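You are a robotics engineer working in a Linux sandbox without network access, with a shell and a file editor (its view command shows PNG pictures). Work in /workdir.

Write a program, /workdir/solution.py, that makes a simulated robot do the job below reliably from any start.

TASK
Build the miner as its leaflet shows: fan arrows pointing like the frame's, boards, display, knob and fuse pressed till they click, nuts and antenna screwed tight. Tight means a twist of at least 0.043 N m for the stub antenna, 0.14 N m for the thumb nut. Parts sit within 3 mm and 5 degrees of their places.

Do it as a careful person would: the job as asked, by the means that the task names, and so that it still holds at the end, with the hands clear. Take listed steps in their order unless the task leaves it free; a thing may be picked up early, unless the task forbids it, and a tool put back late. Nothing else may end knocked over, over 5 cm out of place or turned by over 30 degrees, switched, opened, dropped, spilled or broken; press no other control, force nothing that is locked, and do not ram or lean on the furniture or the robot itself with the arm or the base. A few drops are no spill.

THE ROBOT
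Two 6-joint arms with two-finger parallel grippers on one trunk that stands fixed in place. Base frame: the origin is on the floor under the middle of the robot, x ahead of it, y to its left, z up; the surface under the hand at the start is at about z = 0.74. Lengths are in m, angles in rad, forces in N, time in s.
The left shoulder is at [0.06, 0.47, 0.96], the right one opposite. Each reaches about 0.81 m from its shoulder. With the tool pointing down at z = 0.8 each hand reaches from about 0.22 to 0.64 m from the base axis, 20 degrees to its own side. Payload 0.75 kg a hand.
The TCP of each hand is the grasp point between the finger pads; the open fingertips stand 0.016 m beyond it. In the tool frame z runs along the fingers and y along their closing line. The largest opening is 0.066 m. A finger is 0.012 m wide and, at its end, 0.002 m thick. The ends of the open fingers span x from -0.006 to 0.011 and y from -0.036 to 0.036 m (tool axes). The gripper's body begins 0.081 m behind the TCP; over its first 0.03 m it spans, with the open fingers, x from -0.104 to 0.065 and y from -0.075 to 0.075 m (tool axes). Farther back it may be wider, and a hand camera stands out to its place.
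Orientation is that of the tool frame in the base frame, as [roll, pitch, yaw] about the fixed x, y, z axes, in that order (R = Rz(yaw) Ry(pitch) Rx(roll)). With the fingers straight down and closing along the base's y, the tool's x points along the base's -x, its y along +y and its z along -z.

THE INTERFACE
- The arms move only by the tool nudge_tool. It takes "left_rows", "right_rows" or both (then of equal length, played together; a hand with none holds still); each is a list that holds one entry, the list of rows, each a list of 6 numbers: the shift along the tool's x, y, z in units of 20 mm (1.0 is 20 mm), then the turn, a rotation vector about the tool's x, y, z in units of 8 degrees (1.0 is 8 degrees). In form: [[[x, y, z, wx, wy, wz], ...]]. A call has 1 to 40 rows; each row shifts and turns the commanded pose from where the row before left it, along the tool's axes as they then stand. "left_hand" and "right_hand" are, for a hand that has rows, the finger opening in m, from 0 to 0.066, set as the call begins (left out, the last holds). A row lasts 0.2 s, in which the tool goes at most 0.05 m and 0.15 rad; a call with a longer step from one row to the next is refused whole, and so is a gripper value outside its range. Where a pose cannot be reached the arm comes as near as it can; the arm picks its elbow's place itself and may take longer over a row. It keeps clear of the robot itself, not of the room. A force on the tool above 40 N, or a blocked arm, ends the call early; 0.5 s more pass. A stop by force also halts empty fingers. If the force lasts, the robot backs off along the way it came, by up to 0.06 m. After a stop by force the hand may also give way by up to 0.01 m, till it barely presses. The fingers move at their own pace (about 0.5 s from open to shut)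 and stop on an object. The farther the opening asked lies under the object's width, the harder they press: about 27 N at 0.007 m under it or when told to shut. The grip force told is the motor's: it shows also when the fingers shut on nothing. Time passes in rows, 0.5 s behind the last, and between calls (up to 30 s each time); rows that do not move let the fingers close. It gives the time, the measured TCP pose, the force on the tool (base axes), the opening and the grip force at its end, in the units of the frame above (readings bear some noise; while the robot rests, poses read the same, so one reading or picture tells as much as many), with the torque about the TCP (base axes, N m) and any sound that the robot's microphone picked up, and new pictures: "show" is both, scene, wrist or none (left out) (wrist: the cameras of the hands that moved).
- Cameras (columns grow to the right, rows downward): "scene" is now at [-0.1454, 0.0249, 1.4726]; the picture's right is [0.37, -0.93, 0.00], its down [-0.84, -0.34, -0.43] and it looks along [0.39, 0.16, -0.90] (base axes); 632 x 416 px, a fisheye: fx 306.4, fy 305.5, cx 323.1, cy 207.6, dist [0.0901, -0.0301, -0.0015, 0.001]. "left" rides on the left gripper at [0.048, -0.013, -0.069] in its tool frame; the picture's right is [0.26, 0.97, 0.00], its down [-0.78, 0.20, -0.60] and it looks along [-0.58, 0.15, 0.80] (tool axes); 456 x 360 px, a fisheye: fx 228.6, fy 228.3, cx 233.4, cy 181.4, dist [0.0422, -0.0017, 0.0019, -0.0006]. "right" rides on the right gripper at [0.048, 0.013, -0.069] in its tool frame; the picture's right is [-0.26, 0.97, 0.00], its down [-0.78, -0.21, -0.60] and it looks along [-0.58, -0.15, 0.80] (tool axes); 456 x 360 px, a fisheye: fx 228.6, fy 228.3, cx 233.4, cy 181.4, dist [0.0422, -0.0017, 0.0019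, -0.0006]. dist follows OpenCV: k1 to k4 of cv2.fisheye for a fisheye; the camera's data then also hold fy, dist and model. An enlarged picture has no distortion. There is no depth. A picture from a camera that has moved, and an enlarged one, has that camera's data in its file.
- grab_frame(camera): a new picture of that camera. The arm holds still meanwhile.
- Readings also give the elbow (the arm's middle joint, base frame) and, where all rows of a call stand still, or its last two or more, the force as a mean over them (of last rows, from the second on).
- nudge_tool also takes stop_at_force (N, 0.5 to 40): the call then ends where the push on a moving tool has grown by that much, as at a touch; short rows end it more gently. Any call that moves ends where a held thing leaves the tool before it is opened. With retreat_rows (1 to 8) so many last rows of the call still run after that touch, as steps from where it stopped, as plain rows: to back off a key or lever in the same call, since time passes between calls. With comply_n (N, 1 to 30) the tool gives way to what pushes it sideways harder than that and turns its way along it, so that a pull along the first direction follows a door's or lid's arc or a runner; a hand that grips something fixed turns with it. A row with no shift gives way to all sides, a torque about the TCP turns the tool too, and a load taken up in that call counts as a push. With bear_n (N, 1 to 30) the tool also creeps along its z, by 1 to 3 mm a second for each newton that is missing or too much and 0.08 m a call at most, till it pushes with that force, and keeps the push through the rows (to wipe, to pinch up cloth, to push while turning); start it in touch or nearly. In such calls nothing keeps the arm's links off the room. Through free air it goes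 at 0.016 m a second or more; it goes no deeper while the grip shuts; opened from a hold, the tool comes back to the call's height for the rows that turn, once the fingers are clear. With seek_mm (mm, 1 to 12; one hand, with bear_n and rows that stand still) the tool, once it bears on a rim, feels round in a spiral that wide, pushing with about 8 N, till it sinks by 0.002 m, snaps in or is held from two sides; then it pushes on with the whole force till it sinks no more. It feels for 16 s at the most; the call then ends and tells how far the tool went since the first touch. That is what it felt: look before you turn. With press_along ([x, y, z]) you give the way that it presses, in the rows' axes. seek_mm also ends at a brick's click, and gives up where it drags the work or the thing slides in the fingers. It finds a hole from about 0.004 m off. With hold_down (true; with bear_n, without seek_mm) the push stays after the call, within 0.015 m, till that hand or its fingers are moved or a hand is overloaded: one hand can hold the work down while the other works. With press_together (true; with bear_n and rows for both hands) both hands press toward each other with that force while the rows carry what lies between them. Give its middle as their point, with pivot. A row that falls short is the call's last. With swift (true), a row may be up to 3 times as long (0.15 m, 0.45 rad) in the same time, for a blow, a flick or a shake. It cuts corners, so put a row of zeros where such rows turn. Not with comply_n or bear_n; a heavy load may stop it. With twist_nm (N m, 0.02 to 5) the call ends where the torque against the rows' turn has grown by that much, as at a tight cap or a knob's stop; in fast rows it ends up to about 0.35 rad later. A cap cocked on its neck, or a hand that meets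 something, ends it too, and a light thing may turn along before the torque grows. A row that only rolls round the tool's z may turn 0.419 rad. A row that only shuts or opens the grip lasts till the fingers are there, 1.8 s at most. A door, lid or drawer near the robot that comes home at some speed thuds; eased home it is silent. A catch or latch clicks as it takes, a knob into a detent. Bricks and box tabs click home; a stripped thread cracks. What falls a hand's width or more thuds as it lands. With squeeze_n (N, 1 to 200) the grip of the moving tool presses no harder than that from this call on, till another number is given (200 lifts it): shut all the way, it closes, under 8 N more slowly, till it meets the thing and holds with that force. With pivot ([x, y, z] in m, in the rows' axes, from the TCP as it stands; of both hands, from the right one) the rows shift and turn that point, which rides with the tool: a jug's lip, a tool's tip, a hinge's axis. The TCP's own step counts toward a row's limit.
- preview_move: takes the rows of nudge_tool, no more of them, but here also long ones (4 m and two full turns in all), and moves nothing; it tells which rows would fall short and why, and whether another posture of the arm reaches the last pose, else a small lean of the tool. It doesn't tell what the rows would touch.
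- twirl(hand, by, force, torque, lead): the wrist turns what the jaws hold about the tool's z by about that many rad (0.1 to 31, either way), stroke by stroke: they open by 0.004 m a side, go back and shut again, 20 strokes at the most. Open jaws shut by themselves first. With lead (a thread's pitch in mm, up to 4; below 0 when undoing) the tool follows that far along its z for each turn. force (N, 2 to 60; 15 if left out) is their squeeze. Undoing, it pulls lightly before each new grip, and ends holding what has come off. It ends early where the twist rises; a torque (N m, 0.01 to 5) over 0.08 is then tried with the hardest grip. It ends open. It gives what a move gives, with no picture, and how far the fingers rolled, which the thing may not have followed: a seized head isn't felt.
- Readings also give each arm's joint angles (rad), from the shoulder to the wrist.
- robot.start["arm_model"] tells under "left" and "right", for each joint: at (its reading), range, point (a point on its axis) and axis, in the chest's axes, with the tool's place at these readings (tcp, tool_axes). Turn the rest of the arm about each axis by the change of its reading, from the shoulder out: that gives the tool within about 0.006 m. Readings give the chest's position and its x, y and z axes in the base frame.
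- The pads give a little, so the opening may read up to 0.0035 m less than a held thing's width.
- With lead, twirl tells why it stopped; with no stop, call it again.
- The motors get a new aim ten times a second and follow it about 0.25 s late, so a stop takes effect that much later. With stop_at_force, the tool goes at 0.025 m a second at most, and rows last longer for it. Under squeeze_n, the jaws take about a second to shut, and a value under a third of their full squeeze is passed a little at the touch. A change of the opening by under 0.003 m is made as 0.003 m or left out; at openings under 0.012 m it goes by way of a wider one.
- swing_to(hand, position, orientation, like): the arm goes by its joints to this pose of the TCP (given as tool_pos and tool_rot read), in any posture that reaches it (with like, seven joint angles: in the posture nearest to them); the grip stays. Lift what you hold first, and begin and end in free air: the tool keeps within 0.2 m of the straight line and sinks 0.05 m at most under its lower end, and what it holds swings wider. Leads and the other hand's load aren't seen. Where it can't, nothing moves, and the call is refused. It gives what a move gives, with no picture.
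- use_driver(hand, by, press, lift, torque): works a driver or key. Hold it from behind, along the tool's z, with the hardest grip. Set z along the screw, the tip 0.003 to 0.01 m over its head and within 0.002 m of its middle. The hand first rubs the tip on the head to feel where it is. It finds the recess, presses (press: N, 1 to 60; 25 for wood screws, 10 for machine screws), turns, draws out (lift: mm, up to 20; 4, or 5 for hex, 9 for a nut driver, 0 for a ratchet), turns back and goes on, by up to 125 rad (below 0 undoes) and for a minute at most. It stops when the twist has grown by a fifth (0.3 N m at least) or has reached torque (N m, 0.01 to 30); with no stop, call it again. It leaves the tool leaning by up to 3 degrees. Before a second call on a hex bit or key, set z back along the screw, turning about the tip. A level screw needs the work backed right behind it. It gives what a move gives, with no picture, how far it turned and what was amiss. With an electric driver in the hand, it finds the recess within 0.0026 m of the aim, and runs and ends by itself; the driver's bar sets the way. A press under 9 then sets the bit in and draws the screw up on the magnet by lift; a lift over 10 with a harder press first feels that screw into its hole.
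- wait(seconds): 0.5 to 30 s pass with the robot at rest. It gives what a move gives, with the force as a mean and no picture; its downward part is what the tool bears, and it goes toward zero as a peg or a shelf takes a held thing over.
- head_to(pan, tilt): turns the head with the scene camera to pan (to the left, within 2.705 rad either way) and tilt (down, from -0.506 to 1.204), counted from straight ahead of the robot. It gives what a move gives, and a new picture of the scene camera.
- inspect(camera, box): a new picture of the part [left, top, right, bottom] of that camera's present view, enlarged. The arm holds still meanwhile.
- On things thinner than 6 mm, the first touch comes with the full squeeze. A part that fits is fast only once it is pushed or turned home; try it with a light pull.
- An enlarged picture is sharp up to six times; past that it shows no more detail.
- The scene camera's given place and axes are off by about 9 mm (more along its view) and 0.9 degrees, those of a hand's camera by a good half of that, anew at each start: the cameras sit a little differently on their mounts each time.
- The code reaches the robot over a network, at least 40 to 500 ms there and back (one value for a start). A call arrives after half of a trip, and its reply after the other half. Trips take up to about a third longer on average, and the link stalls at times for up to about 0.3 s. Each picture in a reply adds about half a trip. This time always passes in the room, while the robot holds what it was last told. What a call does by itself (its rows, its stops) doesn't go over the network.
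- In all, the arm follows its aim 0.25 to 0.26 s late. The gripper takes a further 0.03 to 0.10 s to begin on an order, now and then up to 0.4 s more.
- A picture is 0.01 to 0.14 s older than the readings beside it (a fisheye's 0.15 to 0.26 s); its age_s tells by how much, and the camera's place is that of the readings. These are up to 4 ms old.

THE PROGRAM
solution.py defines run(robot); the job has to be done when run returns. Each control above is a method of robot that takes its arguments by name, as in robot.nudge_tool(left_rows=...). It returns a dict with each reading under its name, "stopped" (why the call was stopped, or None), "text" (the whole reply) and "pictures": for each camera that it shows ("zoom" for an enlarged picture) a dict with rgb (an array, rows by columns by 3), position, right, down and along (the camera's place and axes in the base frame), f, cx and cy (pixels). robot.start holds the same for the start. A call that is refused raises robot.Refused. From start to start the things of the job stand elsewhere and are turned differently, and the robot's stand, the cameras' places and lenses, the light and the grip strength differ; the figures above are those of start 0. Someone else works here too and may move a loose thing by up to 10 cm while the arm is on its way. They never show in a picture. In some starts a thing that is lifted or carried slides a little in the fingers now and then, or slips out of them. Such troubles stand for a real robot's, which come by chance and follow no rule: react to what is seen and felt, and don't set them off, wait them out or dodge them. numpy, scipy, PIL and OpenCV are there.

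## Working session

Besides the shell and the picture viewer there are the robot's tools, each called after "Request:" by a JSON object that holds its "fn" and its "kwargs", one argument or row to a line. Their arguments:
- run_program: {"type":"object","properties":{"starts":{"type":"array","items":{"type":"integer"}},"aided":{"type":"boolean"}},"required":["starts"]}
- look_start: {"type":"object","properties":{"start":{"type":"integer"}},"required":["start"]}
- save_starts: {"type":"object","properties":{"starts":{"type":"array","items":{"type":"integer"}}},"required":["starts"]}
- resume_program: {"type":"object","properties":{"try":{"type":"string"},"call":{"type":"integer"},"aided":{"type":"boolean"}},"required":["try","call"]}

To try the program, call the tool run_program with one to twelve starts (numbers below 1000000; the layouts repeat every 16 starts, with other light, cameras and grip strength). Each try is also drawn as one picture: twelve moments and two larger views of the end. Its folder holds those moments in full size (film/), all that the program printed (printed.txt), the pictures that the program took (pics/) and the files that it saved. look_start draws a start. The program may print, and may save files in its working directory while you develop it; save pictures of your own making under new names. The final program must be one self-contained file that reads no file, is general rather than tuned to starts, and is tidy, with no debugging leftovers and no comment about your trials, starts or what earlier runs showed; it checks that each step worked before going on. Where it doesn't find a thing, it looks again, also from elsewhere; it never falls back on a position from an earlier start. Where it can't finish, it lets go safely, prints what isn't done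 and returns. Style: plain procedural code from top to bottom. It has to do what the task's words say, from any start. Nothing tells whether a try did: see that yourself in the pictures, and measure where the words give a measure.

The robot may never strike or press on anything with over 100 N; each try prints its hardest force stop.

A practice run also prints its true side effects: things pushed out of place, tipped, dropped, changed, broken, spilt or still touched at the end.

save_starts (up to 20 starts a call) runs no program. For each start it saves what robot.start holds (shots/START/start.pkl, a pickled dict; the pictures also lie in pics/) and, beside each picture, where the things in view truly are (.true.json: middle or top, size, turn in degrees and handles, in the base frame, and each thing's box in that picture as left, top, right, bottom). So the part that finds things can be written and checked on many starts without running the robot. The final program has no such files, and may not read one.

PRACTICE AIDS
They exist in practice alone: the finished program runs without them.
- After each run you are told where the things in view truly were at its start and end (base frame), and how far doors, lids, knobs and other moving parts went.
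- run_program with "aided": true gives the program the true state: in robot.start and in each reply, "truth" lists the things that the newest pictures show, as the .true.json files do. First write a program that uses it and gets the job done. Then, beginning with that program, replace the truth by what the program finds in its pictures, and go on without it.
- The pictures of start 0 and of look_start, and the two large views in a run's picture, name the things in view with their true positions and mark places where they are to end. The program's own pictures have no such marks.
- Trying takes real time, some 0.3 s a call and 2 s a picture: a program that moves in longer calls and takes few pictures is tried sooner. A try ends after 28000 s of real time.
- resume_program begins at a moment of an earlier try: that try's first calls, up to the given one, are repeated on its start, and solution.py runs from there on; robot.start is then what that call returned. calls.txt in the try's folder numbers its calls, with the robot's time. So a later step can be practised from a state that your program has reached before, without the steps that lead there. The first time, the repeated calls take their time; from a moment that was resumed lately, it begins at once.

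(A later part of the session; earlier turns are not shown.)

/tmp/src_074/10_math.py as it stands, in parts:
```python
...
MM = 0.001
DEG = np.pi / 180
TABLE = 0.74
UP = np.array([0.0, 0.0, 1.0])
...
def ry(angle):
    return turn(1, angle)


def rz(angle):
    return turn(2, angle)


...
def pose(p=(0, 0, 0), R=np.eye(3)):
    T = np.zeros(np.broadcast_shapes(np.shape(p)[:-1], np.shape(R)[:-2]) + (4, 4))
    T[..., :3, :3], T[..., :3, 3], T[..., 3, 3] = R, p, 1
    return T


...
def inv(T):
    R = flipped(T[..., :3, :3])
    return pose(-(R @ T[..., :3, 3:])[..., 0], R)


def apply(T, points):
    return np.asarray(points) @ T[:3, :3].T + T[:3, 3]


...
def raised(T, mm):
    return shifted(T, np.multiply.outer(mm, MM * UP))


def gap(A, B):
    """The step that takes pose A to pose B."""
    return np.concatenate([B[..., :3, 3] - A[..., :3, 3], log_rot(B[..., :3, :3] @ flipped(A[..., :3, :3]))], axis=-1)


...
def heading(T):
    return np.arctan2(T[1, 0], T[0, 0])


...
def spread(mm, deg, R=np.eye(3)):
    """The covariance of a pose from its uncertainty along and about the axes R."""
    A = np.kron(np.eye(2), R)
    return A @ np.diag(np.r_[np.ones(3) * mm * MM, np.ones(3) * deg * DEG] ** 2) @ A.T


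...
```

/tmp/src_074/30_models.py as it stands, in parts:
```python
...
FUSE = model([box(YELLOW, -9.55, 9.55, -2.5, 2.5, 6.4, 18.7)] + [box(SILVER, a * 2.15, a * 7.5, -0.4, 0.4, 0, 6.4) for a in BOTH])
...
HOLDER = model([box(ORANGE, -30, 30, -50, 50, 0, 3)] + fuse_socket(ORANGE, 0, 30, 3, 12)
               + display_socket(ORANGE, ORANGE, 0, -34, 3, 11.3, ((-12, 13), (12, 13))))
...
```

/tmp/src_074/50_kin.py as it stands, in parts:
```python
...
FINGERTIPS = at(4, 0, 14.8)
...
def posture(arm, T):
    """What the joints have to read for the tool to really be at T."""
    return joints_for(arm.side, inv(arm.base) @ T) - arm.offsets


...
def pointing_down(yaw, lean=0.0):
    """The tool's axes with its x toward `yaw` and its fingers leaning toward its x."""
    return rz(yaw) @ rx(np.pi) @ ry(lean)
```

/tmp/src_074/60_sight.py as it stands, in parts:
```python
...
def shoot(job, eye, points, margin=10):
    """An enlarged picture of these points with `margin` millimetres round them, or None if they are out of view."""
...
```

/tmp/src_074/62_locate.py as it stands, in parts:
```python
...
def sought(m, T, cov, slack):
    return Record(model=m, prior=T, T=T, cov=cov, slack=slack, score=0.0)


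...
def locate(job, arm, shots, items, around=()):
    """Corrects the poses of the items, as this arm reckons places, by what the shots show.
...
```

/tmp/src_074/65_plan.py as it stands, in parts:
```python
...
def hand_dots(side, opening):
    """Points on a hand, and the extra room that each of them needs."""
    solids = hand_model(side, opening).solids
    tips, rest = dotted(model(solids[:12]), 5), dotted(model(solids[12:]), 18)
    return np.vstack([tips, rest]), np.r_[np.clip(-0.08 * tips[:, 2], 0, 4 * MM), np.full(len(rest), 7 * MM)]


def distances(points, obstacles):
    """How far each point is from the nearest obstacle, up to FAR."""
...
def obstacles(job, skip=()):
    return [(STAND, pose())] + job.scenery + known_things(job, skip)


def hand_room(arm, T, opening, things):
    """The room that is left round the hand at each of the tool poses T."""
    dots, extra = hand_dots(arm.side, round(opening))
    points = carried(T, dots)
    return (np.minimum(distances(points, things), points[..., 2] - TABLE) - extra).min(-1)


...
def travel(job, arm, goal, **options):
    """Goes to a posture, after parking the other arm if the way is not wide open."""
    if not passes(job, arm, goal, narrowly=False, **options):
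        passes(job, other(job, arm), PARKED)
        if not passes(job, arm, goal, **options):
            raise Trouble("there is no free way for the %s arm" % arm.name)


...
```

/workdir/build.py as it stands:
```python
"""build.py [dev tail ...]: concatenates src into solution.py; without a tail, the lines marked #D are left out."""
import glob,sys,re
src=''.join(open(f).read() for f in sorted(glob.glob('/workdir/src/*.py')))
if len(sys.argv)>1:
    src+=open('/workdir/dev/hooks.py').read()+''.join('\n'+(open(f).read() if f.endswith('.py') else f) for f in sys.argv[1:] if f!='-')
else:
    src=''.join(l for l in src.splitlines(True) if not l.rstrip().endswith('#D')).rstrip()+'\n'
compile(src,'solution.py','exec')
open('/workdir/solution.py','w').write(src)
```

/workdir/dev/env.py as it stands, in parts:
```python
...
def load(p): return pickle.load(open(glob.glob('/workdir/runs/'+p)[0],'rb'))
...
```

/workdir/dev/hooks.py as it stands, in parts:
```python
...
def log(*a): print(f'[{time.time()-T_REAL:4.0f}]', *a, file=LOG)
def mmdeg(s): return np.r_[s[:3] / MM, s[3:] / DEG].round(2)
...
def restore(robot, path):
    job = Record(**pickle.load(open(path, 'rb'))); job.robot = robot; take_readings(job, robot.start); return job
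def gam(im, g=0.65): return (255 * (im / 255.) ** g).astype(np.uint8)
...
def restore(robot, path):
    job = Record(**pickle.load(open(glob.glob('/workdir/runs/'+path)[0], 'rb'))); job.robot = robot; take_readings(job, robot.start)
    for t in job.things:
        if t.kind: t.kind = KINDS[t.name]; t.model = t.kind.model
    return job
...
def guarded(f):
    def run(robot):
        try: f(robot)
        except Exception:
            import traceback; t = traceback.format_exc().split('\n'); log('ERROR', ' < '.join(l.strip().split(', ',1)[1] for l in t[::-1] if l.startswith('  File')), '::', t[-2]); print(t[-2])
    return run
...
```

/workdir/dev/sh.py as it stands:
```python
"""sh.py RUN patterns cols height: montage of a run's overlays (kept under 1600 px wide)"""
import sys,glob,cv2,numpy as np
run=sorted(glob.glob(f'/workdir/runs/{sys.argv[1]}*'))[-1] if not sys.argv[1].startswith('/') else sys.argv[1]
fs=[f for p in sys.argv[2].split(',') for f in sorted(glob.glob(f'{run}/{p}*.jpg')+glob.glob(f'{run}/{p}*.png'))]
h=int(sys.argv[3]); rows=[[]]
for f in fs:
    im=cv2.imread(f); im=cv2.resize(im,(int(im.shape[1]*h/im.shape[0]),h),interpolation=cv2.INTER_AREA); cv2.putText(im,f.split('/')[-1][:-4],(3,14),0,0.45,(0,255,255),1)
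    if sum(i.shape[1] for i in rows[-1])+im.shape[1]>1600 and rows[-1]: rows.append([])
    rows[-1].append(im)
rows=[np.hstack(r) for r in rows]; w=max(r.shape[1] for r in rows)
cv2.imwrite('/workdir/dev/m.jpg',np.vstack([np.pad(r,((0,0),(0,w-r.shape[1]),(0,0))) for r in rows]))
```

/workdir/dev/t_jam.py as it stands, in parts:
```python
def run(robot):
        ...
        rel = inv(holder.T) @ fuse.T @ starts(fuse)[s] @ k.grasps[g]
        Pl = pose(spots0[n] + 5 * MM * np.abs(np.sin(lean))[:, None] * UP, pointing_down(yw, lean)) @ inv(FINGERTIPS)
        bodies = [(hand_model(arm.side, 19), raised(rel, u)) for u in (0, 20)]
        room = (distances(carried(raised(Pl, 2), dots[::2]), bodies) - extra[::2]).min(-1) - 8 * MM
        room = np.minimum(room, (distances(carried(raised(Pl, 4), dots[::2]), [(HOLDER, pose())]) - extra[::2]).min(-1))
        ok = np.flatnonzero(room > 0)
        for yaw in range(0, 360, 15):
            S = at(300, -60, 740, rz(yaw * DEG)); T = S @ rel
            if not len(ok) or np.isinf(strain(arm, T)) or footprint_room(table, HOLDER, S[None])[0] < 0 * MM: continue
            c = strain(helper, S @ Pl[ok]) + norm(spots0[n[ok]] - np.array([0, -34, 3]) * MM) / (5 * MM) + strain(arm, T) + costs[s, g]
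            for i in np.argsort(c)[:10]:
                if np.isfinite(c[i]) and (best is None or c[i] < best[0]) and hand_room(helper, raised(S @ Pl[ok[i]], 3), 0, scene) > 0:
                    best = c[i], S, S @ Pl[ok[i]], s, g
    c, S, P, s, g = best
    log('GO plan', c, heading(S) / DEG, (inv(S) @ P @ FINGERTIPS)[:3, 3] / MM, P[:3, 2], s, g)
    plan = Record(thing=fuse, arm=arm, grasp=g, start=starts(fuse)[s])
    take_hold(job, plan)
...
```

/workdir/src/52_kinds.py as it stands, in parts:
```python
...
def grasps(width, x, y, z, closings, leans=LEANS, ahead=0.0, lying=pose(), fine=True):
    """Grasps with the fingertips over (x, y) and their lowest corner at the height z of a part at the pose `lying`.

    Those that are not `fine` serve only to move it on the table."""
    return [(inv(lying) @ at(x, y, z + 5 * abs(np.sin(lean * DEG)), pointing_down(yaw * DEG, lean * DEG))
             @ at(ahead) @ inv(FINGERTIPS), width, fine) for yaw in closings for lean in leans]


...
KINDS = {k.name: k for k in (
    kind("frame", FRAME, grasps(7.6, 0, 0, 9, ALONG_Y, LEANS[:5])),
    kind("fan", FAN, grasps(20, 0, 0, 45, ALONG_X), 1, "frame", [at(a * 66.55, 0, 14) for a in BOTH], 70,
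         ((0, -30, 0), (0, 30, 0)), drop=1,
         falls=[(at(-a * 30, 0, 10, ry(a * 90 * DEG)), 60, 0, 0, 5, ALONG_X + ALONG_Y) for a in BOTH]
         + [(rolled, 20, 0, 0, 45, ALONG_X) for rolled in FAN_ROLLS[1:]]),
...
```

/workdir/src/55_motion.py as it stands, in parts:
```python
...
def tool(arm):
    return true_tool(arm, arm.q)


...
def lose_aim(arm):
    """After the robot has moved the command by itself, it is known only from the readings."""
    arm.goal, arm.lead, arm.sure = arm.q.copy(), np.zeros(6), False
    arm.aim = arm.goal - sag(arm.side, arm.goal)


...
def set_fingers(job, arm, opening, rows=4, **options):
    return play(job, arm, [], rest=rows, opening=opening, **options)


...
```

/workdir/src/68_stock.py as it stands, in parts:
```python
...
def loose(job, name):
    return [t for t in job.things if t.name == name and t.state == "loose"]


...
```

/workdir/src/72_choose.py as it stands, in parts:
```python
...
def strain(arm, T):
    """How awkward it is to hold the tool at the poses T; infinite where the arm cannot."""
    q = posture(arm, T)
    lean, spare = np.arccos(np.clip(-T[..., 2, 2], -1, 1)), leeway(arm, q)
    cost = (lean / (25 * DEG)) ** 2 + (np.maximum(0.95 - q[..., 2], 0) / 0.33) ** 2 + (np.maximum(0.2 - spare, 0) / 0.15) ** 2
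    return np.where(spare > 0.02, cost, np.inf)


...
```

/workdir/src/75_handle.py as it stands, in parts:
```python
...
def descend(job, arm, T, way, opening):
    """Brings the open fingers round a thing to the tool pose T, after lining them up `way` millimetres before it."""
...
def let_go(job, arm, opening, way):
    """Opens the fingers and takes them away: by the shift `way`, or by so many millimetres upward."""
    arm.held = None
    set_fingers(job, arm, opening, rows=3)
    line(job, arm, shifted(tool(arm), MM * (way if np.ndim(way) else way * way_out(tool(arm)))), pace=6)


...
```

```bash
cd /workdir; grep "GO\|ERROR\|call \|gripped" runs/083_start124/log.txt | cut -c1-250;  python3 dev/sh.py 083_start124 'x*' 300
```

```text
[  11] GO start holder [-6.75 -1.54  1.64 -0.06  0.08  1.62] 0.61 [-0.1  0.   0.7] 18.4 [0. 0. 0.]
[  15] GO 4 holder [-6.87 -1.08  1.32 -0.06  0.19  1.44] 0.59 [ 1.5  0.6 -1.2] 18.4 [ 0.   -0.1   3.12]
[  19] GO 8 holder [-6.88 -1.82  1.49 -0.01  0.1   1.31] 0.6 [ 1.4  0.8 -1.5] 18.4 [ 0.2  -0.2   6.54]
[  23] GO 14 holder [-6.77 -1.79  1.7   0.09  0.07  1.26] 0.6 [ 2.6  0.4 -1.2] 18.2 [-0.11 -0.41 12.97]
[  27] GO 22 holder [-6.95 -1.67  1.51  0.03  0.09  1.27] 0.61 [ 1.   0.6 -1. ] 18.2 [-0.91 -0.31 20.51]
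```

View /workdir/dev/m.jpg

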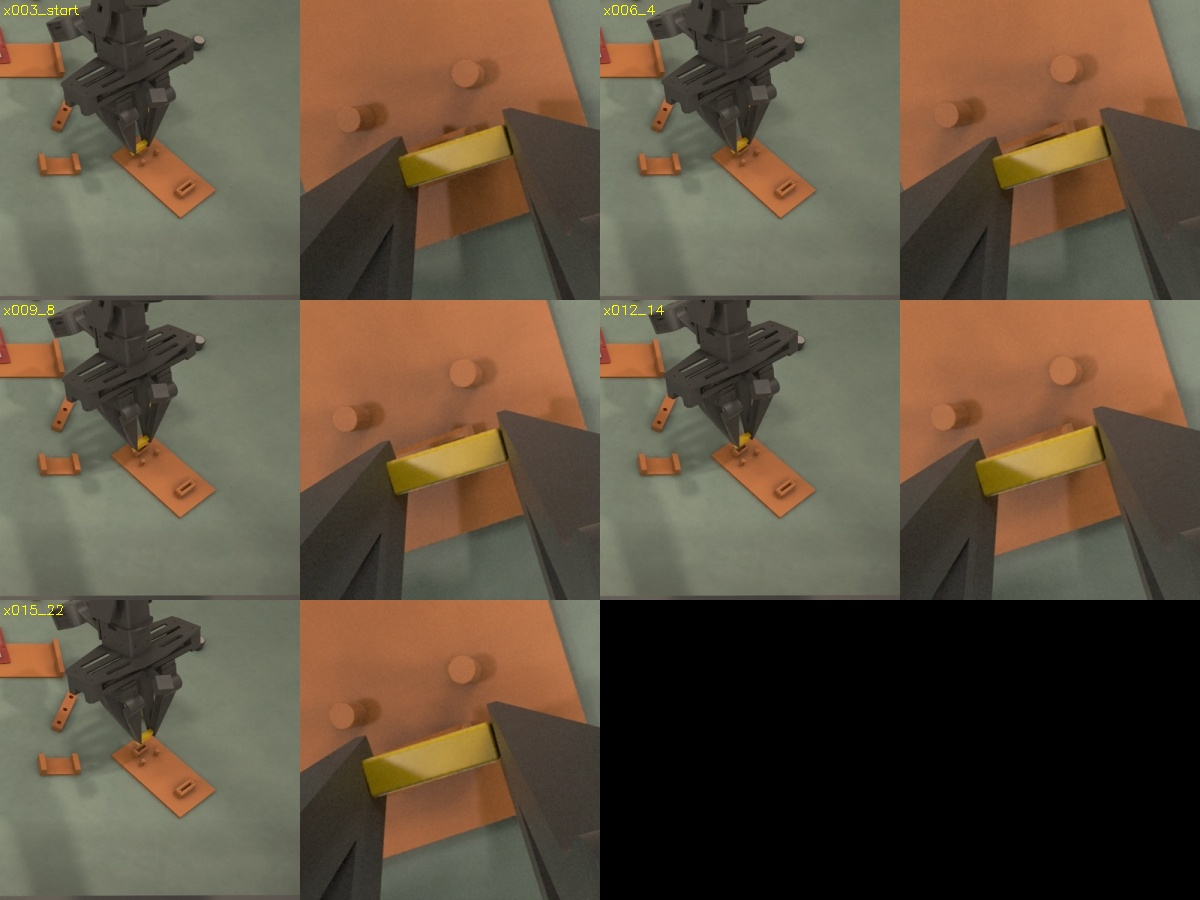

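```bash
cd /workdir; cat dev/env.py | head -30; python3 build.py >/dev/null; cat > /tmp/t9.py <<'EOF'
exec(open('/workdir/dev/env.py').read())
import pickle,glob
job = Record(**pickle.load(open(glob.glob('/workdir/runs/075_start124/cp_0078*')[0],'rb')))
fuse, holder = loose(job,'fuse')[0], loose(job,'holder')[0]
print('holder', holder.T[:3,3], heading(holder.T)/DEG, 'fuse', apply(fuse.T, FUSE.middle), heading(fuse.T)/DEG)
tr=pickle.load(open('/workdir/dev/truth.pkl','rb'))[12]
print([ (t['name'],t['centre'],t['yaw']) for t in tr if 'fuse' in t['name'] or 'stand' in t['name']])
d=pickle.load(open('/workdir/runs/083_start124/s001.pkl','rb'))
side,op,T=d['hands'][1]
H=d['items'][0][1]
print('tips in old holder', (inv(holder.T)@T@FINGERTIPS)[:3,3]/MM, (inv(holder.T)@T)[:3,:3].round(2))
print('tips in new holder', (inv(H)@T@FINGERTIPS)[:3,3]/MM)
for o in (18,22,26,30,38):
    dots=apply(T,hand_dots(-1,o)[0]); print(o, distances(dots,[(HOLDER,H)]).min()/MM, distances(dots,[(HOLDER,holder.T)]).min()/MM, (apply(inv(holder.T),dots)[:,2]).min()/MM)
EOF
python3 /tmp/t9.py
```

```text
import sys,glob,pickle,time,numpy as np,cv2
exec(''.join(l for f in sorted(glob.glob('/workdir/src/*.py')) for l in open(f) if not l.rstrip().endswith('#D')))
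np.set_printoptions(precision=2, suppress=True, linewidth=200)
def mmdeg(s): return np.r_[s[:3] / MM, s[3:] / DEG].round(2)
def load(p): return pickle.load(open(glob.glob('/workdir/runs/'+p)[0],'rb'))
def old_panorama(L, F=1500.):
    d=glob.glob(f'/workdir/runs/00[67]_start{L}')[0]; ps=[pickle.load(open(d+f'/t{i}.pkl','rb'))['pictures']['zoom'] for i in range(8)]
    lo=np.min([(-p['cx']*F/p['f'],-p['cy']*F/p['f']) for p in ps],0); hi=np.max([((631-p['cx'])*F/p['f'],(631-p['cy'])*F/p['f']) for p in ps],0)
    size=(hi-lo).astype(int); out=np.zeros((size[1],size[0],3),np.uint8)
    for p in ps:
        s=F/p['f']; M=np.array([[s,0,-p['cx']*s-lo[0]],[0,s,-p['cy']*s-lo[1]]])
        cv2.warpAffine(p['rgb'],M,tuple(map(int,size)),out,cv2.INTER_LINEAR,cv2.BORDER_TRANSPARENT)
    return make_shot(dict(rgb=out,f=F,cx=-lo[0],cy=-lo[1]),camera_pose(ps[0])),ps
holder [ 0.36 -0.34  0.74] 124.12411440930725 fuse [ 0.39 -0.32  0.76] 120.97710037375812
[]
tips in old holder [  1.31 -35.09  20.13] [[ 0.09  1.   -0.02]
 [ 0.91 -0.08  0.42]
 [ 0.41 -0.05 -0.91]]
tips in new holder [  7.09 -33.79  18.46]
18 5.5372113436766845 7.267956320683892 17.533521163170416
22 5.629713982394492 7.7743863693845565 17.344942768154347
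26 5.7301978402050775 8.538213792896867 17.2370974090007
30 5.83854409471769 9.662355102456003 17.129252049846944
38 7.330516553729748 12.580982824542797 16.994294367402183
```

```bash
cd /workdir; cat > dev/t_jam4.py <<'EOF'

def run(robot):
    job = restore(robot, '075_start124/cp_0078*'); job.threads = {}
    fuse, holder = loose(job, 'fuse')[0], loose(job, 'holder')[0]
    arm = job.arms[1]; k = fuse.kind
    def look(tag):
        part = sought(HOLDER, holder.T, spread((4, 4, 5), (5, 5, 4)), 15); f = sought(FUSE, fuse.T, spread(4, 8), 8)
        shots = [shoot(job, eye, apply(holder.T, HOLDER.outline), 15) for eye in (job.head, arm.eye)]
        for slack in (12, 5):
            part.slack = f.slack = slack; locate(job, arm, [s for s in shots if s], [part, f])
        g = mmdeg(gap(pose(), inv(holder.T) @ part.T))
        log('GO', tag, 'holder', g, round(part.score, 2), 'fuse', mmdeg(gap(pose(), inv(part.T) @ f.T)), round(f.score, 2), arm.force, arm.opening, arm.squeeze)
        ims = [shoot(job, eye, fuse.T[:3, 3] + 0.01 * UP, 35) for eye in (job.head, arm.eye)]
        NPIC[0] += 1; cv2.imwrite(f'x{NPIC[0]:03d}_{tag}.jpg', np.hstack([cv2.resize(gam(s.rgb), (400, 400)) for s in ims if s])[..., ::-1])
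        return part.T, f.T
    best = None
    for side, yaw in product((1, -1), (90, -90)):
        R = ry(-side * ROLL * DEG) @ pointing_down(yaw * DEG)
        low = np.array([-side * 30, -35.7, 1.0]); closing = ry(-side * ROLL * DEG)[:, 0] * side
        mid = low + 22 * closing
        L = pose(mid * MM, R) @ inv(FINGERTIPS); T = holder.T @ L
        c = strain(arm, T); room = hand_room(arm, raised(T, 3), 52, obstacles(job, [fuse, holder]))
        log('GO option', side, yaw, c, room / MM)
        if room > 0 and (best is None or c < best[0]): best = c, L
    L = best[1]; T = holder.T @ L
    travel(job, arm, posture(arm, raised(T, 40)), calm=True, opening=56)
    holder.T, fuse.T = look('over'); holder.T = pose((*holder.T[:2, 3], TABLE), rz(heading(holder.T))); T = holder.T @ L
    descend(job, arm, raised(T, 1.5), 25 * UP, 54)
    look('down')
    for o in OPENINGS:
        set_fingers(job, arm, o); look(o)
    let_go(job, arm, 56, 40); look('after')
run = guarded(run)
EOF
python3 build.py "ROLL=20; OPENINGS=(41,37,33)" dev/t_jam4.py
```

```text
(no output)
```

Request:
{"fn": "resume_program", "kwargs": {
  "try": "075_start124",
  "call": 78,
  "aided": true
}}

```text
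start 124: the program ran to its end; ended at 254 s after 40 calls; force stops 0; side effects: none; picture: runs/084_start124/film.png
truly, at the start (base frame, m): miner frame middle [0.533, 0.154, 0.786], turned 178.0 degrees; case fan middle [0.367, 0.487, 0.77], turned 79.0 degrees; case fan middle [0.473, 0.401, 0.77], turned -98.0 degrees; fan guard middle [0.487, 0.285, 0.78], turned -90.0 degrees; fan guard middle [0.515, 0.285, 0.78], turned -90.0 degrees; copper bus bar middle [0.55, 0.016, 0.744], turned -123.0 degrees; copper bus bar middle [0.452, -0.25, 0.744], turned 61.0 degrees; side panel middle [0.543, 0.285, 0.784], turned -90.0 degrees; side panel middle [0.571, 0.285, 0.784], turned -90.0 degrees; top deck middle [0.477, -0.047, 0.758], turned -151.0 degrees; hash board middle [0.265, 0.138, 0.78], turned -102.0 degrees; hash board middle [0.3, 0.131, 0.78], turned -102.0 degrees; hash board middle [0.335, 0.123, 0.78], turned -102.0 degrees; thumb nut middle [0.421, 0.087, 0.746], turned -90.0 degrees; thumb nut middle [0.449, -0.351, 0.746], turned -104.0 degrees; control board middle [0.561, -0.173, 0.751], turned -175.0 degrees
truly, at the end (base frame, m): miner frame middle [0.533, 0.154, 0.786], turned 178.0 degrees; case fan middle [0.367, 0.487, 0.77], turned 79.0 degrees; case fan middle [0.473, 0.401, 0.77], turned -98.0 degrees; fan guard middle [0.487, 0.285, 0.78], turned -90.0 degrees; fan guard middle [0.515, 0.285, 0.78], turned -90.0 degrees; copper bus bar middle [0.55, 0.016, 0.744], turned -123.0 degrees; copper bus bar middle [0.452, -0.25, 0.744], turned 61.0 degrees; side panel middle [0.543, 0.285, 0.784], turned -90.0 degrees; side panel middle [0.571, 0.285, 0.784], turned -90.0 degrees; top deck middle [0.477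, -0.047, 0.758], turned -151.0 degrees; hash board middle [0.265, 0.138, 0.78], turned -102.0 degrees; hash board middle [0.3, 0.131, 0.78], turned -102.0 degrees; hash board middle [0.335, 0.123, 0.78], turned -102.0 degrees; thumb nut middle [0.421, 0.087, 0.746], turned -90.0 degrees; thumb nut middle [0.449, -0.351, 0.746], turned -104.0 degrees; control board middle [0.561, -0.173, 0.751], turned -175.0 degrees
```

```bash
cd /workdir; grep "GO\|ERROR\|call \|gripped" runs/084_start124/log.txt | cut -c1-250;  python3 dev/sh.py 084_start124 'x*' 300
```

```text
[   0] GO option 1 90 0.6338155668608364 2.3369402698653063
[   0] GO option 1 -90 0.6338155668608364 2.3368217720546314
[   0] GO option -1 90 0.6462286747074736 2.2180035932924946
[   0] GO option -1 -90 0.6462286747074736 2.2178850954818197
[   3] GO over holder [ 0.02  0.12  1.16  0.04 -0.23  0.  ] 0.63 fuse [ -0.03 -35.73   5.58  -0.47   1.8   -5.7 ] 0.68 [ 0.8 -0.4 -0.8] 56.0 0.0
[   9] GO down holder [-0.3  -0.04  1.18  0.09 -0.23 -0.03] 0.6 fuse [  0.27 -36.03   5.21  -1.34   1.71  -6.44] 0.67 [-5.6 -4.4 20.2] 54.0 0.0
[  13] GO 41 holder [ -3.19   2.     8.11   0.23 -11.57   4.5 ] 0.55 fuse [ -0.13 -34.54   3.63 -10.     0.21  -6.02] 0.54 [-3.9 -2.6 15.6] 41.599999999999994 0.9
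[  18] GO 37 holder [ -3.52   3.64   8.67   0.58 -13.47   4.34] 0.57 fuse [ -0.18 -35.18   7.45  -3.01  -0.4   -5.79] 0.55 [-2.8 -4.8 15.8] 40.199999999999996 8.4
[  23] GO 33 holder [ -2.15   1.71   9.3    0.26 -14.51   2.34] 0.59 fuse [ -0.54 -34.42   8.15  -3.89  -0.24  -2.86] 0.55 [-1.3 -2.6 14.4] 39.199999999999996 27.8
[  28] GO after holder [-1.53  1.61  1.27 -0.08 -0.29  1.97] 0.65 fuse [ -0.16 -34.98   5.61  -0.37   1.48  -3.64] 0.71 [ 0.   0.2 -2.3] 56.0 0.1
```

View /workdir/dev/m.jpg

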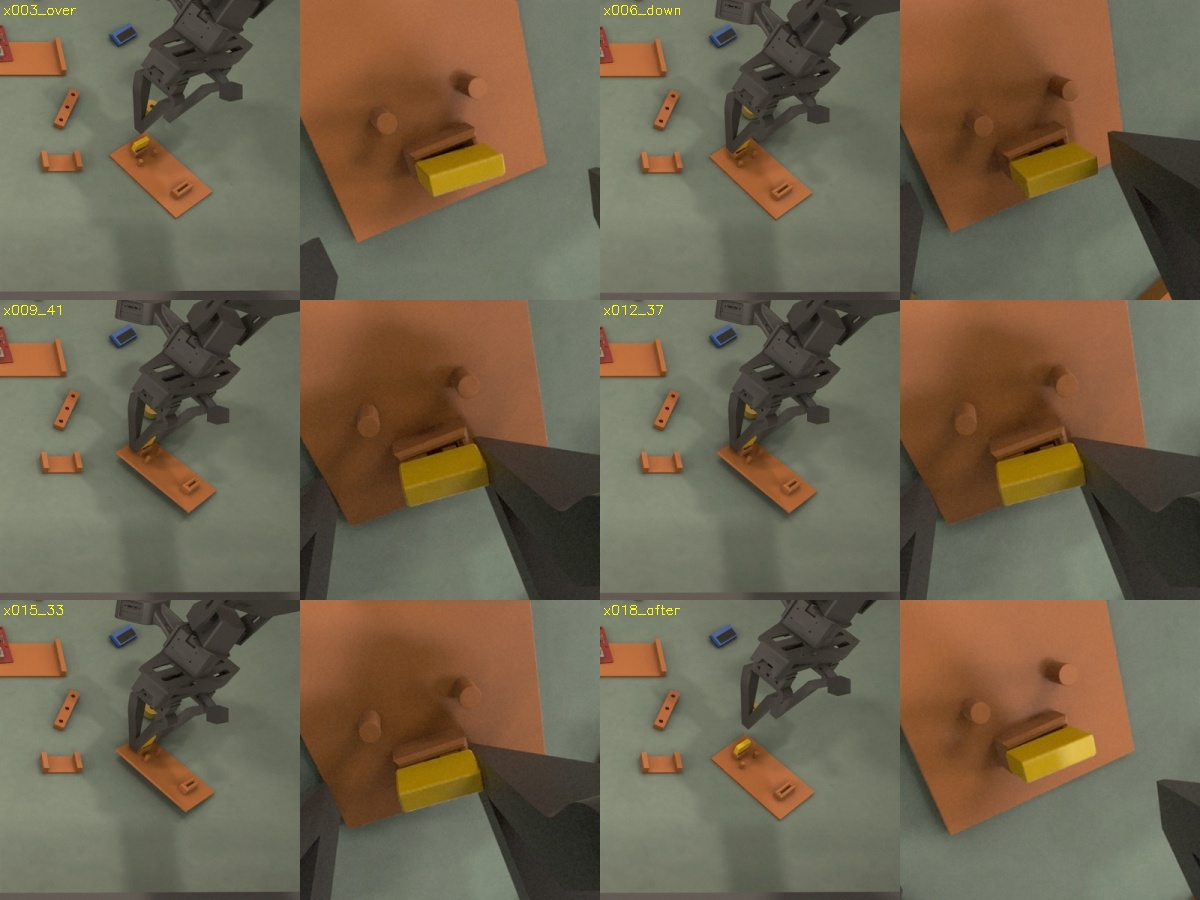

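```bash
cd /workdir; cat > dev/t_jam3.py <<'EOF'

def run(robot):
    job = restore(robot, '075_start124/cp_0078*'); job.threads = {}
    for a in job.arms: lose_aim(a)
    fuse, holder = loose(job, 'fuse')[0], loose(job, 'holder')[0]
    arm = job.arms[1]; k = fuse.kind
    def look(tag):
        part = sought(HOLDER, holder.T, spread((4, 4, 5), (5, 5, 4)), 15); f = sought(FUSE, fuse.T, spread(4, 8), 8)
        shots = [shoot(job, eye, apply(holder.T, HOLDER.outline), 15) for eye in (job.head, arm.eye)]
        for slack in (12, 5):
            part.slack = f.slack = slack; locate(job, arm, [s for s in shots if s], [part, f])
        g = mmdeg(gap(pose(), inv(holder.T) @ part.T))
        log('GO', tag, 'holder', g, round(part.score, 2), 'fuse', mmdeg(gap(pose(), inv(part.T) @ f.T)), round(f.score, 2), arm.force, arm.opening, arm.squeeze)
        ims = [shoot(job, eye, fuse.T[:3, 3] + 0.01 * UP, 25) for eye in (job.head, arm.eye)]
        NPIC[0] += 1; cv2.imwrite(f'x{NPIC[0]:03d}_{tag}.jpg', np.hstack([cv2.resize(gam(s.rgb), (400, 400)) for s in ims if s])[..., ::-1])
    T = tool(arm)
    look('start')
    for n in range(3):
        set_fingers(job, arm, 0); look('shut')
        set_fingers(job, arm, 39); look('open')
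run = guarded(run)
EOF
python3 build.py dev/t_jam3.py
```

```text
(no output)
```

Request:
{"fn": "resume_program", "kwargs": {
  "try": "081_start124",
  "call": 86,
  "aided": true
}}

```text
start 124: the program ran to its end; ended at 283 s after 34 calls; force stops 0; side effects: none; picture: runs/085_start124/film.png
truly, at the start (base frame, m): miner frame middle [0.533, 0.154, 0.786], turned 178.0 degrees; case fan middle [0.367, 0.487, 0.77], turned 79.0 degrees; case fan middle [0.473, 0.401, 0.77], turned -98.0 degrees; fan guard middle [0.487, 0.285, 0.78], turned -90.0 degrees; fan guard middle [0.515, 0.285, 0.78], turned -90.0 degrees; copper bus bar middle [0.55, 0.016, 0.744], turned -123.0 degrees; copper bus bar middle [0.452, -0.25, 0.744], turned 61.0 degrees; side panel middle [0.543, 0.285, 0.784], turned -90.0 degrees; side panel middle [0.571, 0.285, 0.784], turned -90.0 degrees; top deck middle [0.477, -0.047, 0.758], turned -151.0 degrees; hash board middle [0.265, 0.138, 0.78], turned -102.0 degrees; hash board middle [0.3, 0.131, 0.78], turned -102.0 degrees; hash board middle [0.335, 0.123, 0.78], turned -102.0 degrees; thumb nut middle [0.421, 0.087, 0.746], turned -90.0 degrees; thumb nut middle [0.449, -0.351, 0.746], turned -104.0 degrees; control board middle [0.561, -0.173, 0.751], turned -175.0 degrees
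truly, at the end (base frame, m): miner frame middle [0.533, 0.154, 0.786], turned 178.0 degrees; case fan middle [0.367, 0.487, 0.77], turned 79.0 degrees; case fan middle [0.473, 0.401, 0.77], turned -98.0 degrees; fan guard middle [0.487, 0.285, 0.78], turned -90.0 degrees; fan guard middle [0.515, 0.285, 0.78], turned -90.0 degrees; copper bus bar middle [0.55, 0.016, 0.744], turned -123.0 degrees; copper bus bar middle [0.452, -0.25, 0.744], turned 61.0 degrees; side panel middle [0.543, 0.285, 0.784], turned -90.0 degrees; side panel middle [0.571, 0.285, 0.784], turned -90.0 degrees; top deck middle [0.477, -0.047, 0.758], turned -151.0 degrees; hash board middle [0.265, 0.138, 0.78], turned -102.0 degrees; hash board middle [0.3, 0.131, 0.78], turned -102.0 degrees; hash board middle [0.335, 0.123, 0.78], turned -102.0 degrees; thumb nut middle [0.421, 0.087, 0.746], turned -90.0 degrees; thumb nut middle [0.449, -0.351, 0.746], turned -104.0 degrees; control board middle [0.561, -0.173, 0.751], turned -175.0 degrees
```

```bash
cd /workdir; grep "GO\|ERROR\|call \|gripped" runs/085_start124/log.txt | cut -c1-250;  python3 dev/sh.py 085_start124 'x*' 260
```

```text
[  10] GO start holder [ 0.14 -0.42  1.68  0.03  0.01 -0.01] 0.66 fuse [  0.11 -35.19   7.37  -0.09   3.99  -4.61] 0.71 [0.5 0.3 0.5] 39.0 0.0
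[  14] GO shut holder [ 2.05 -0.38  1.87  0.05  0.24 -0.43] 0.66 fuse [ -2.31 -36.06   4.61  -3.2    5.55  -4.43] 0.73 [ 0.6 -1.1  2.6] 18.4 27.6
[  18] GO open holder [ 2.23 -0.24  1.56  0.03 -0.   -0.79] 0.68 fuse [  0.41 -34.81   6.34   0.15  -0.74  -2.93] 0.65 [-0.6  0.3 -0.1] 39.199999999999996 0.1
[  21] GO shut holder [ 2.37 -0.42  1.8   0.16  0.14 -0.68] 0.67 fuse [ -2.66 -33.85   9.6    0.32   6.84  -4.44] 0.82 [ 0.9 -0.8  1.7] 18.4 28.2
[  25] GO open holder [ 2.29 -0.16  1.67 -0.05  0.1  -0.58] 0.65 fuse [  0.07 -35.86   5.53  -2.92  -0.95  -3.  ] 0.66 [-1.4 -0.1 -0.2] 39.199999999999996 0.1
[  29] GO shut holder [ 2.11 -0.13  1.82 -0.07  0.06 -0.53] 0.67 fuse [ -1.33 -34.55   5.54   0.53   2.69  -3.28] 0.65 [0.8 0.5 0.6] 18.4 28.1
[  32] GO open holder [ 2.04 -0.05  1.53  0.01  0.03 -0.34] 0.67 fuse [  0.1  -34.61   6.14   0.56  -0.31  -2.95] 0.66 [-1.2  0.1  0.5] 39.199999999999996 0.2
```

View /workdir/dev/m.jpg

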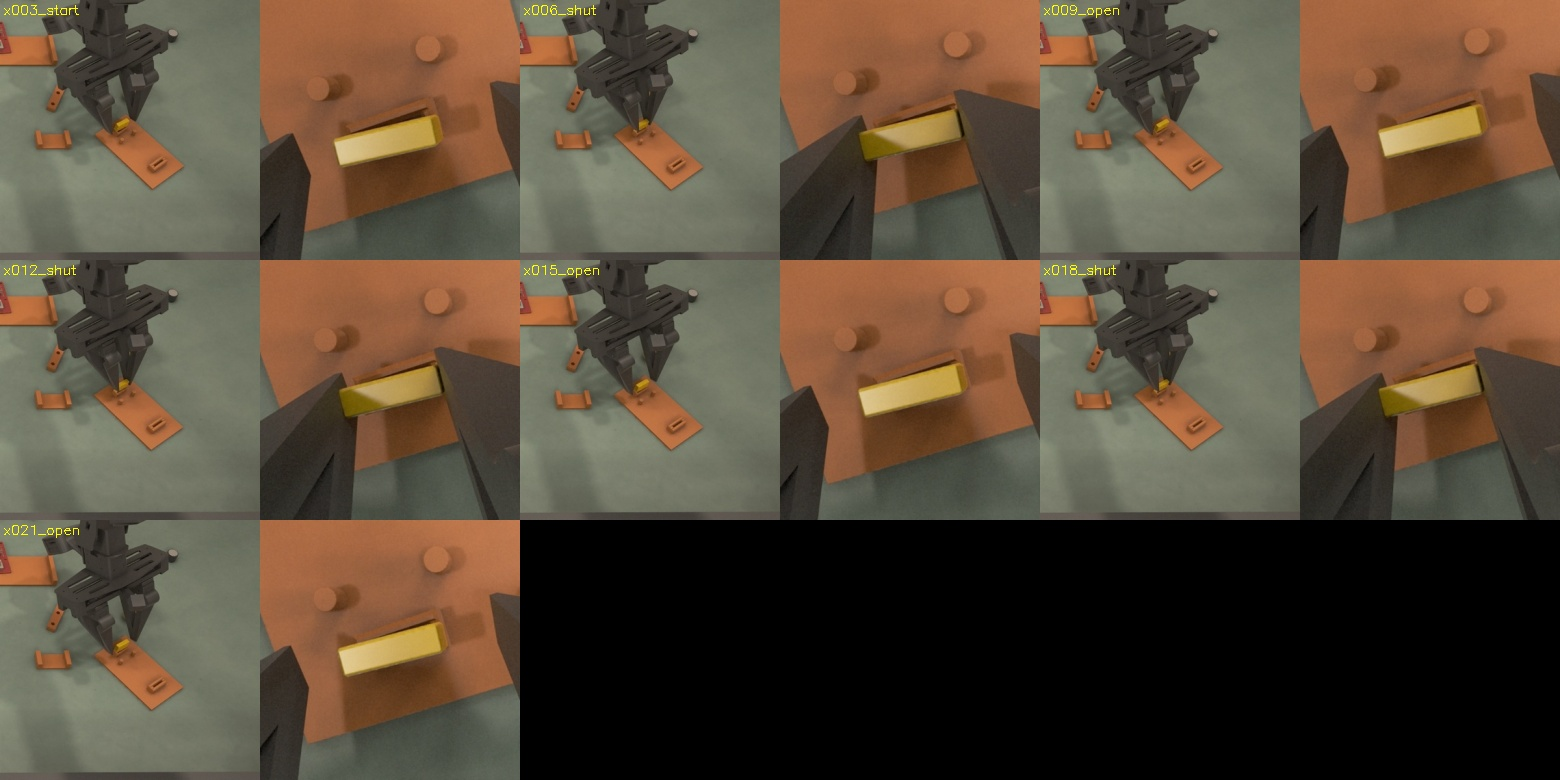

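```bash
cd /workdir; sed -i 's|if not len(ok) or np.isinf(strain(arm, T)) or|if not len(ok) or np.isinf(strain(arm, T)) or distances(apply(T, hand_dots(arm.side, 19)[0]), [(STAND, pose())]).min() < 40 * MM or|' dev/t_jam.py; python3 build.py dev/t_jam.py
```

```text
(no output)
```

Request:
{"fn": "resume_program", "kwargs": {
  "try": "075_start124",
  "call": 78,
  "aided": true
}}

```text
start 124: the program ran to its end; ended at 301 s after 39 calls; force stops 0; side effects: mn fuse is still touched; picture: runs/086_start124/film.png
truly, at the start (base frame, m): miner frame middle [0.533, 0.154, 0.786], turned 178.0 degrees; case fan middle [0.367, 0.487, 0.77], turned 79.0 degrees; case fan middle [0.473, 0.401, 0.77], turned -98.0 degrees; fan guard middle [0.487, 0.285, 0.78], turned -90.0 degrees; fan guard middle [0.515, 0.285, 0.78], turned -90.0 degrees; copper bus bar middle [0.55, 0.016, 0.744], turned -123.0 degrees; copper bus bar middle [0.452, -0.25, 0.744], turned 61.0 degrees; side panel middle [0.543, 0.285, 0.784], turned -90.0 degrees; side panel middle [0.571, 0.285, 0.784], turned -90.0 degrees; top deck middle [0.477, -0.047, 0.758], turned -151.0 degrees; hash board middle [0.265, 0.138, 0.78], turned -102.0 degrees; hash board middle [0.3, 0.131, 0.78], turned -102.0 degrees; hash board middle [0.335, 0.123, 0.78], turned -102.0 degrees; thumb nut middle [0.421, 0.087, 0.746], turned -90.0 degrees; thumb nut middle [0.449, -0.351, 0.746], turned -104.0 degrees; control board middle [0.561, -0.173, 0.751], turned -175.0 degrees
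truly, at the end (base frame, m): miner frame middle [0.533, 0.154, 0.786], turned 178.0 degrees; case fan middle [0.367, 0.487, 0.77], turned 79.0 degrees; case fan middle [0.473, 0.401, 0.77], turned -98.0 degrees; fan guard middle [0.487, 0.285, 0.78], turned -90.0 degrees; fan guard middle [0.515, 0.285, 0.78], turned -90.0 degrees; copper bus bar middle [0.55, 0.016, 0.744], turned -123.0 degrees; copper bus bar middle [0.452, -0.25, 0.744], turned 61.0 degrees; side panel middle [0.543, 0.285, 0.784], turned -90.0 degrees; side panel middle [0.571, 0.285, 0.784], turned -90.0 degrees; top deck middle [0.477, -0.047, 0.758], turned -151.0 degrees; hash board middle [0.265, 0.138, 0.78], turned -102.0 degrees; hash board middle [0.3, 0.131, 0.78], turned -102.0 degrees; hash board middle [0.335, 0.123, 0.78], turned -102.0 degrees; thumb nut middle [0.421, 0.087, 0.746], turned -90.0 degrees; thumb nut middle [0.449, -0.351, 0.746], turned -104.0 degrees; control board middle [0.561, -0.173, 0.751], turned -175.0 degrees
```

```bash
cd /workdir; grep "GO\|ERROR\|call \|gripped" runs/086_start124/log.txt | cut -c1-250;  python3 dev/sh.py 086_start124 'o006*,o014*' 400
```

```text
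[  32] GO plan 12.020403055332846 45.0 [  0.  -12.    5.5] [ 0.41 -0.29 -0.87] 1 30
[  41]   gripped fuse 18.2 of 19.1 27.9 [ 0.32  0.85 -0.66  0.1   0.1   0.28]
[  52] GO down holder [ 0.02 -0.32  1.72 -0.34  0.26  0.01] 0.1 hand [ 1.21 -0.7  -2.84] [ 0.5 -0.7 -0.3] [-2.1  2.7  1.2] 18.2 tip [-6.35 32.73 80.89]
[  54] checkpoint 0098_pressed call 98
[  57] GO pressed holder [-0.05 -0.2  -0.48  0.2  -0.19  0.05] 0.11 hand [ 1.21 -0.3  -2.53] [ 0.2  0.2 -0.2] [ 2.6 -5.4 30.5] 18.2 tip [ -1.03 -11.15   3.28]
[  60] GO 8 holder [ 0.14 -0.09  0.26 -0.07  0.12 -0.03] 0.13 hand [ 0.84 -0.52  6.78] [ 2.8  2.  -2.8] [ 3.3 -5.  32.6] 18.2 tip [ -1.21 -11.28   2.5 ]
[  64] GO 16 holder [ 0.08 -0.03  0.65 -0.21  0.22 -0.02] 0.15 hand [ 0.86 -0.51 14.7 ] [ 3.2  2.4 -2.3] [ 3.  -5.5 32.1] 18.2 tip [ -1.21 -11.37   2.06]
[  67] GO 24 holder [ 0.06  0.07  1.33 -0.36  0.32 -0.03] 0.15 hand [ 0.69 -0.31 23.02] [ 3.5  2.5 -1.3] [ 2.3 -4.3 32.5] 18.2 tip [ -1.19 -11.47   1.36]
[  71] GO 32 holder [ 0.1   0.13  2.97 -0.07  0.14 -0.07] 0.17 hand [ 0.02 -1.02 30.94] [ 1.3  2.3 -1.6] [ 1.6 -4.8 31.9] 18.2 tip [ -1.21 -11.52  -0.22]
```

View /workdir/dev/m.jpg

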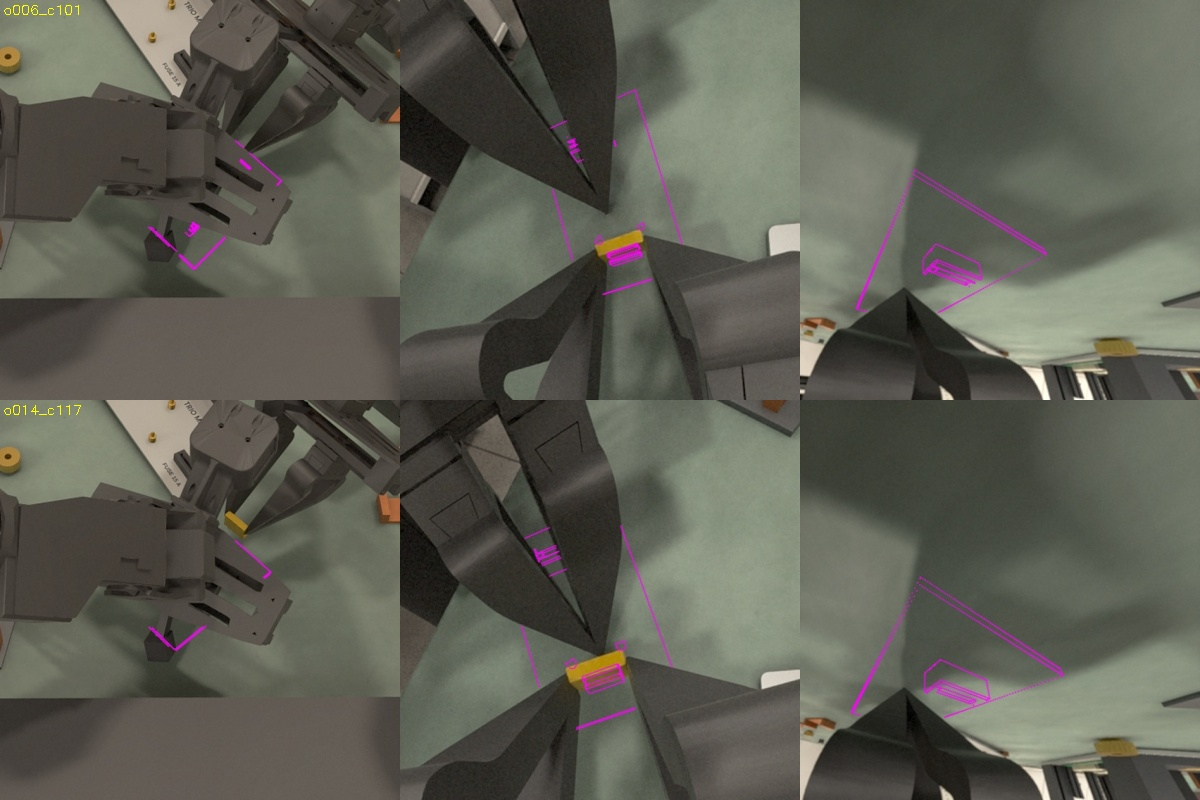

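```bash
cd /workdir; head -8 runs/086_start124/log.txt | cut -c1-150; sed -n 79,90p runs/086_start124/calls.txt; python3 - <<'EOF'
import cv2,glob,numpy as np,pickle
fs=sorted(glob.glob('/workdir/runs/086_start124/film/*')); print(fs)
ims=[cv2.resize(cv2.imread(fs[i])[150:290,380:520],(400,400),interpolation=cv2.INTER_CUBIC) for i in (0,2,3,5)]
cv2.imwrite('/workdir/dev/m.jpg',np.hstack(ims))
EOF
cat > /tmp/t9.py <<'EOF'
exec(open('/workdir/dev/env.py').read())
job = Record(**load('075_start124/cp_0078*'))
fuse, holder = loose(job,'fuse')[0], loose(job,'holder')[0]
k=KINDS['fuse']
for s,g in ((0,9),(1,30),(0,8),(0,5)):
    L=inv(holder.T)@fuse.T@k.turns[s]@k.grasps[g]
    print(s,g,(L@FINGERTIPS)[:3,3]/MM, L[:3,2], k.fine[g], distances(apply(L,hand_dots(-1,18)[0]),[(HOLDER,pose())]).min()/MM)
EOF
python3 /tmp/t9.py
```

```text
[  32] GO plan 12.020403055332846 45.0 [  0.  -12.    5.5] [ 0.41 -0.29 -0.87] 1 30
[  39]     locate 0 [ 0.06  0.57  0.98  0.39 -0.38 -2.08] r:0.77/207/w1.0
[  39]     locate 0 [ 0.01  0.03  0.1   0.04  0.   -0.08] r:0.77/207/w1.0
[  40]     arrive 0 -1.4 2.0
[  40]     arrive 1 0.4 1.1
[  41]     descend 0 0.7 0.9
[  41]   gripped fuse 18.2 of 19.1 27.9 [ 0.32  0.85 -0.66  0.1   0.1   0.28]
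[  51]     locate 0 [ 0.3   0.03  0.84 -0.88  0.13  0.13] s:0.08/369/w1.0 r:0.07/600/w1.0 l:0.04/600/w1.0
79 240.8 s nudge_tool
80 241.2 s inspect
81 243.0 s nudge_tool
82 244.1 s swing_to
83 245.2 s swing_to
84 246.4 s swing_to
85 247.6 s swing_to
86 248.7 s swing_to
87 250.7 s nudge_tool
88 253.6 s nudge_tool
89 258.3 s nudge_tool
90 262.8 s nudge_tool
['/workdir/runs/086_start124/film/00_204s.png', '/workdir/runs/086_start124/film/01_204s.png', '/workdir/runs/086_start124/film/02_241s.png', '/workdir/runs/086_start124/film/03_241s.png', '/workdir/runs/086_start124/film/04_254s.png', '/workdir/runs/086_start124/film/05_254s.png', '/workdir/runs/086_start124/film/06_273s.png', '/workdir/runs/086_start124/film/07_273s.png', '/workdir/runs/086_start124/film/08_287s.png', '/workdir/runs/086_start124/film/09_287s.png', '/workdir/runs/086_start124/film/10_301s.png', '/workdir/runs/086_start124/film/11_301s.png']
0 9 [  0.25 -35.71  18.02] [ 0.02  0.34 -0.94] True 5.846722120558193
1 30 [  0.14 -37.7   18.81] [ 0.04  0.69 -0.72] True 5.592331325967285
0 8 [  0.25 -35.71  18.02] [-0.02 -0.34 -0.94] True 5.017484876269737
0 5 [  0.25 -35.71  16.31] [ 0. -0. -1.] True 5.007028652422976
```

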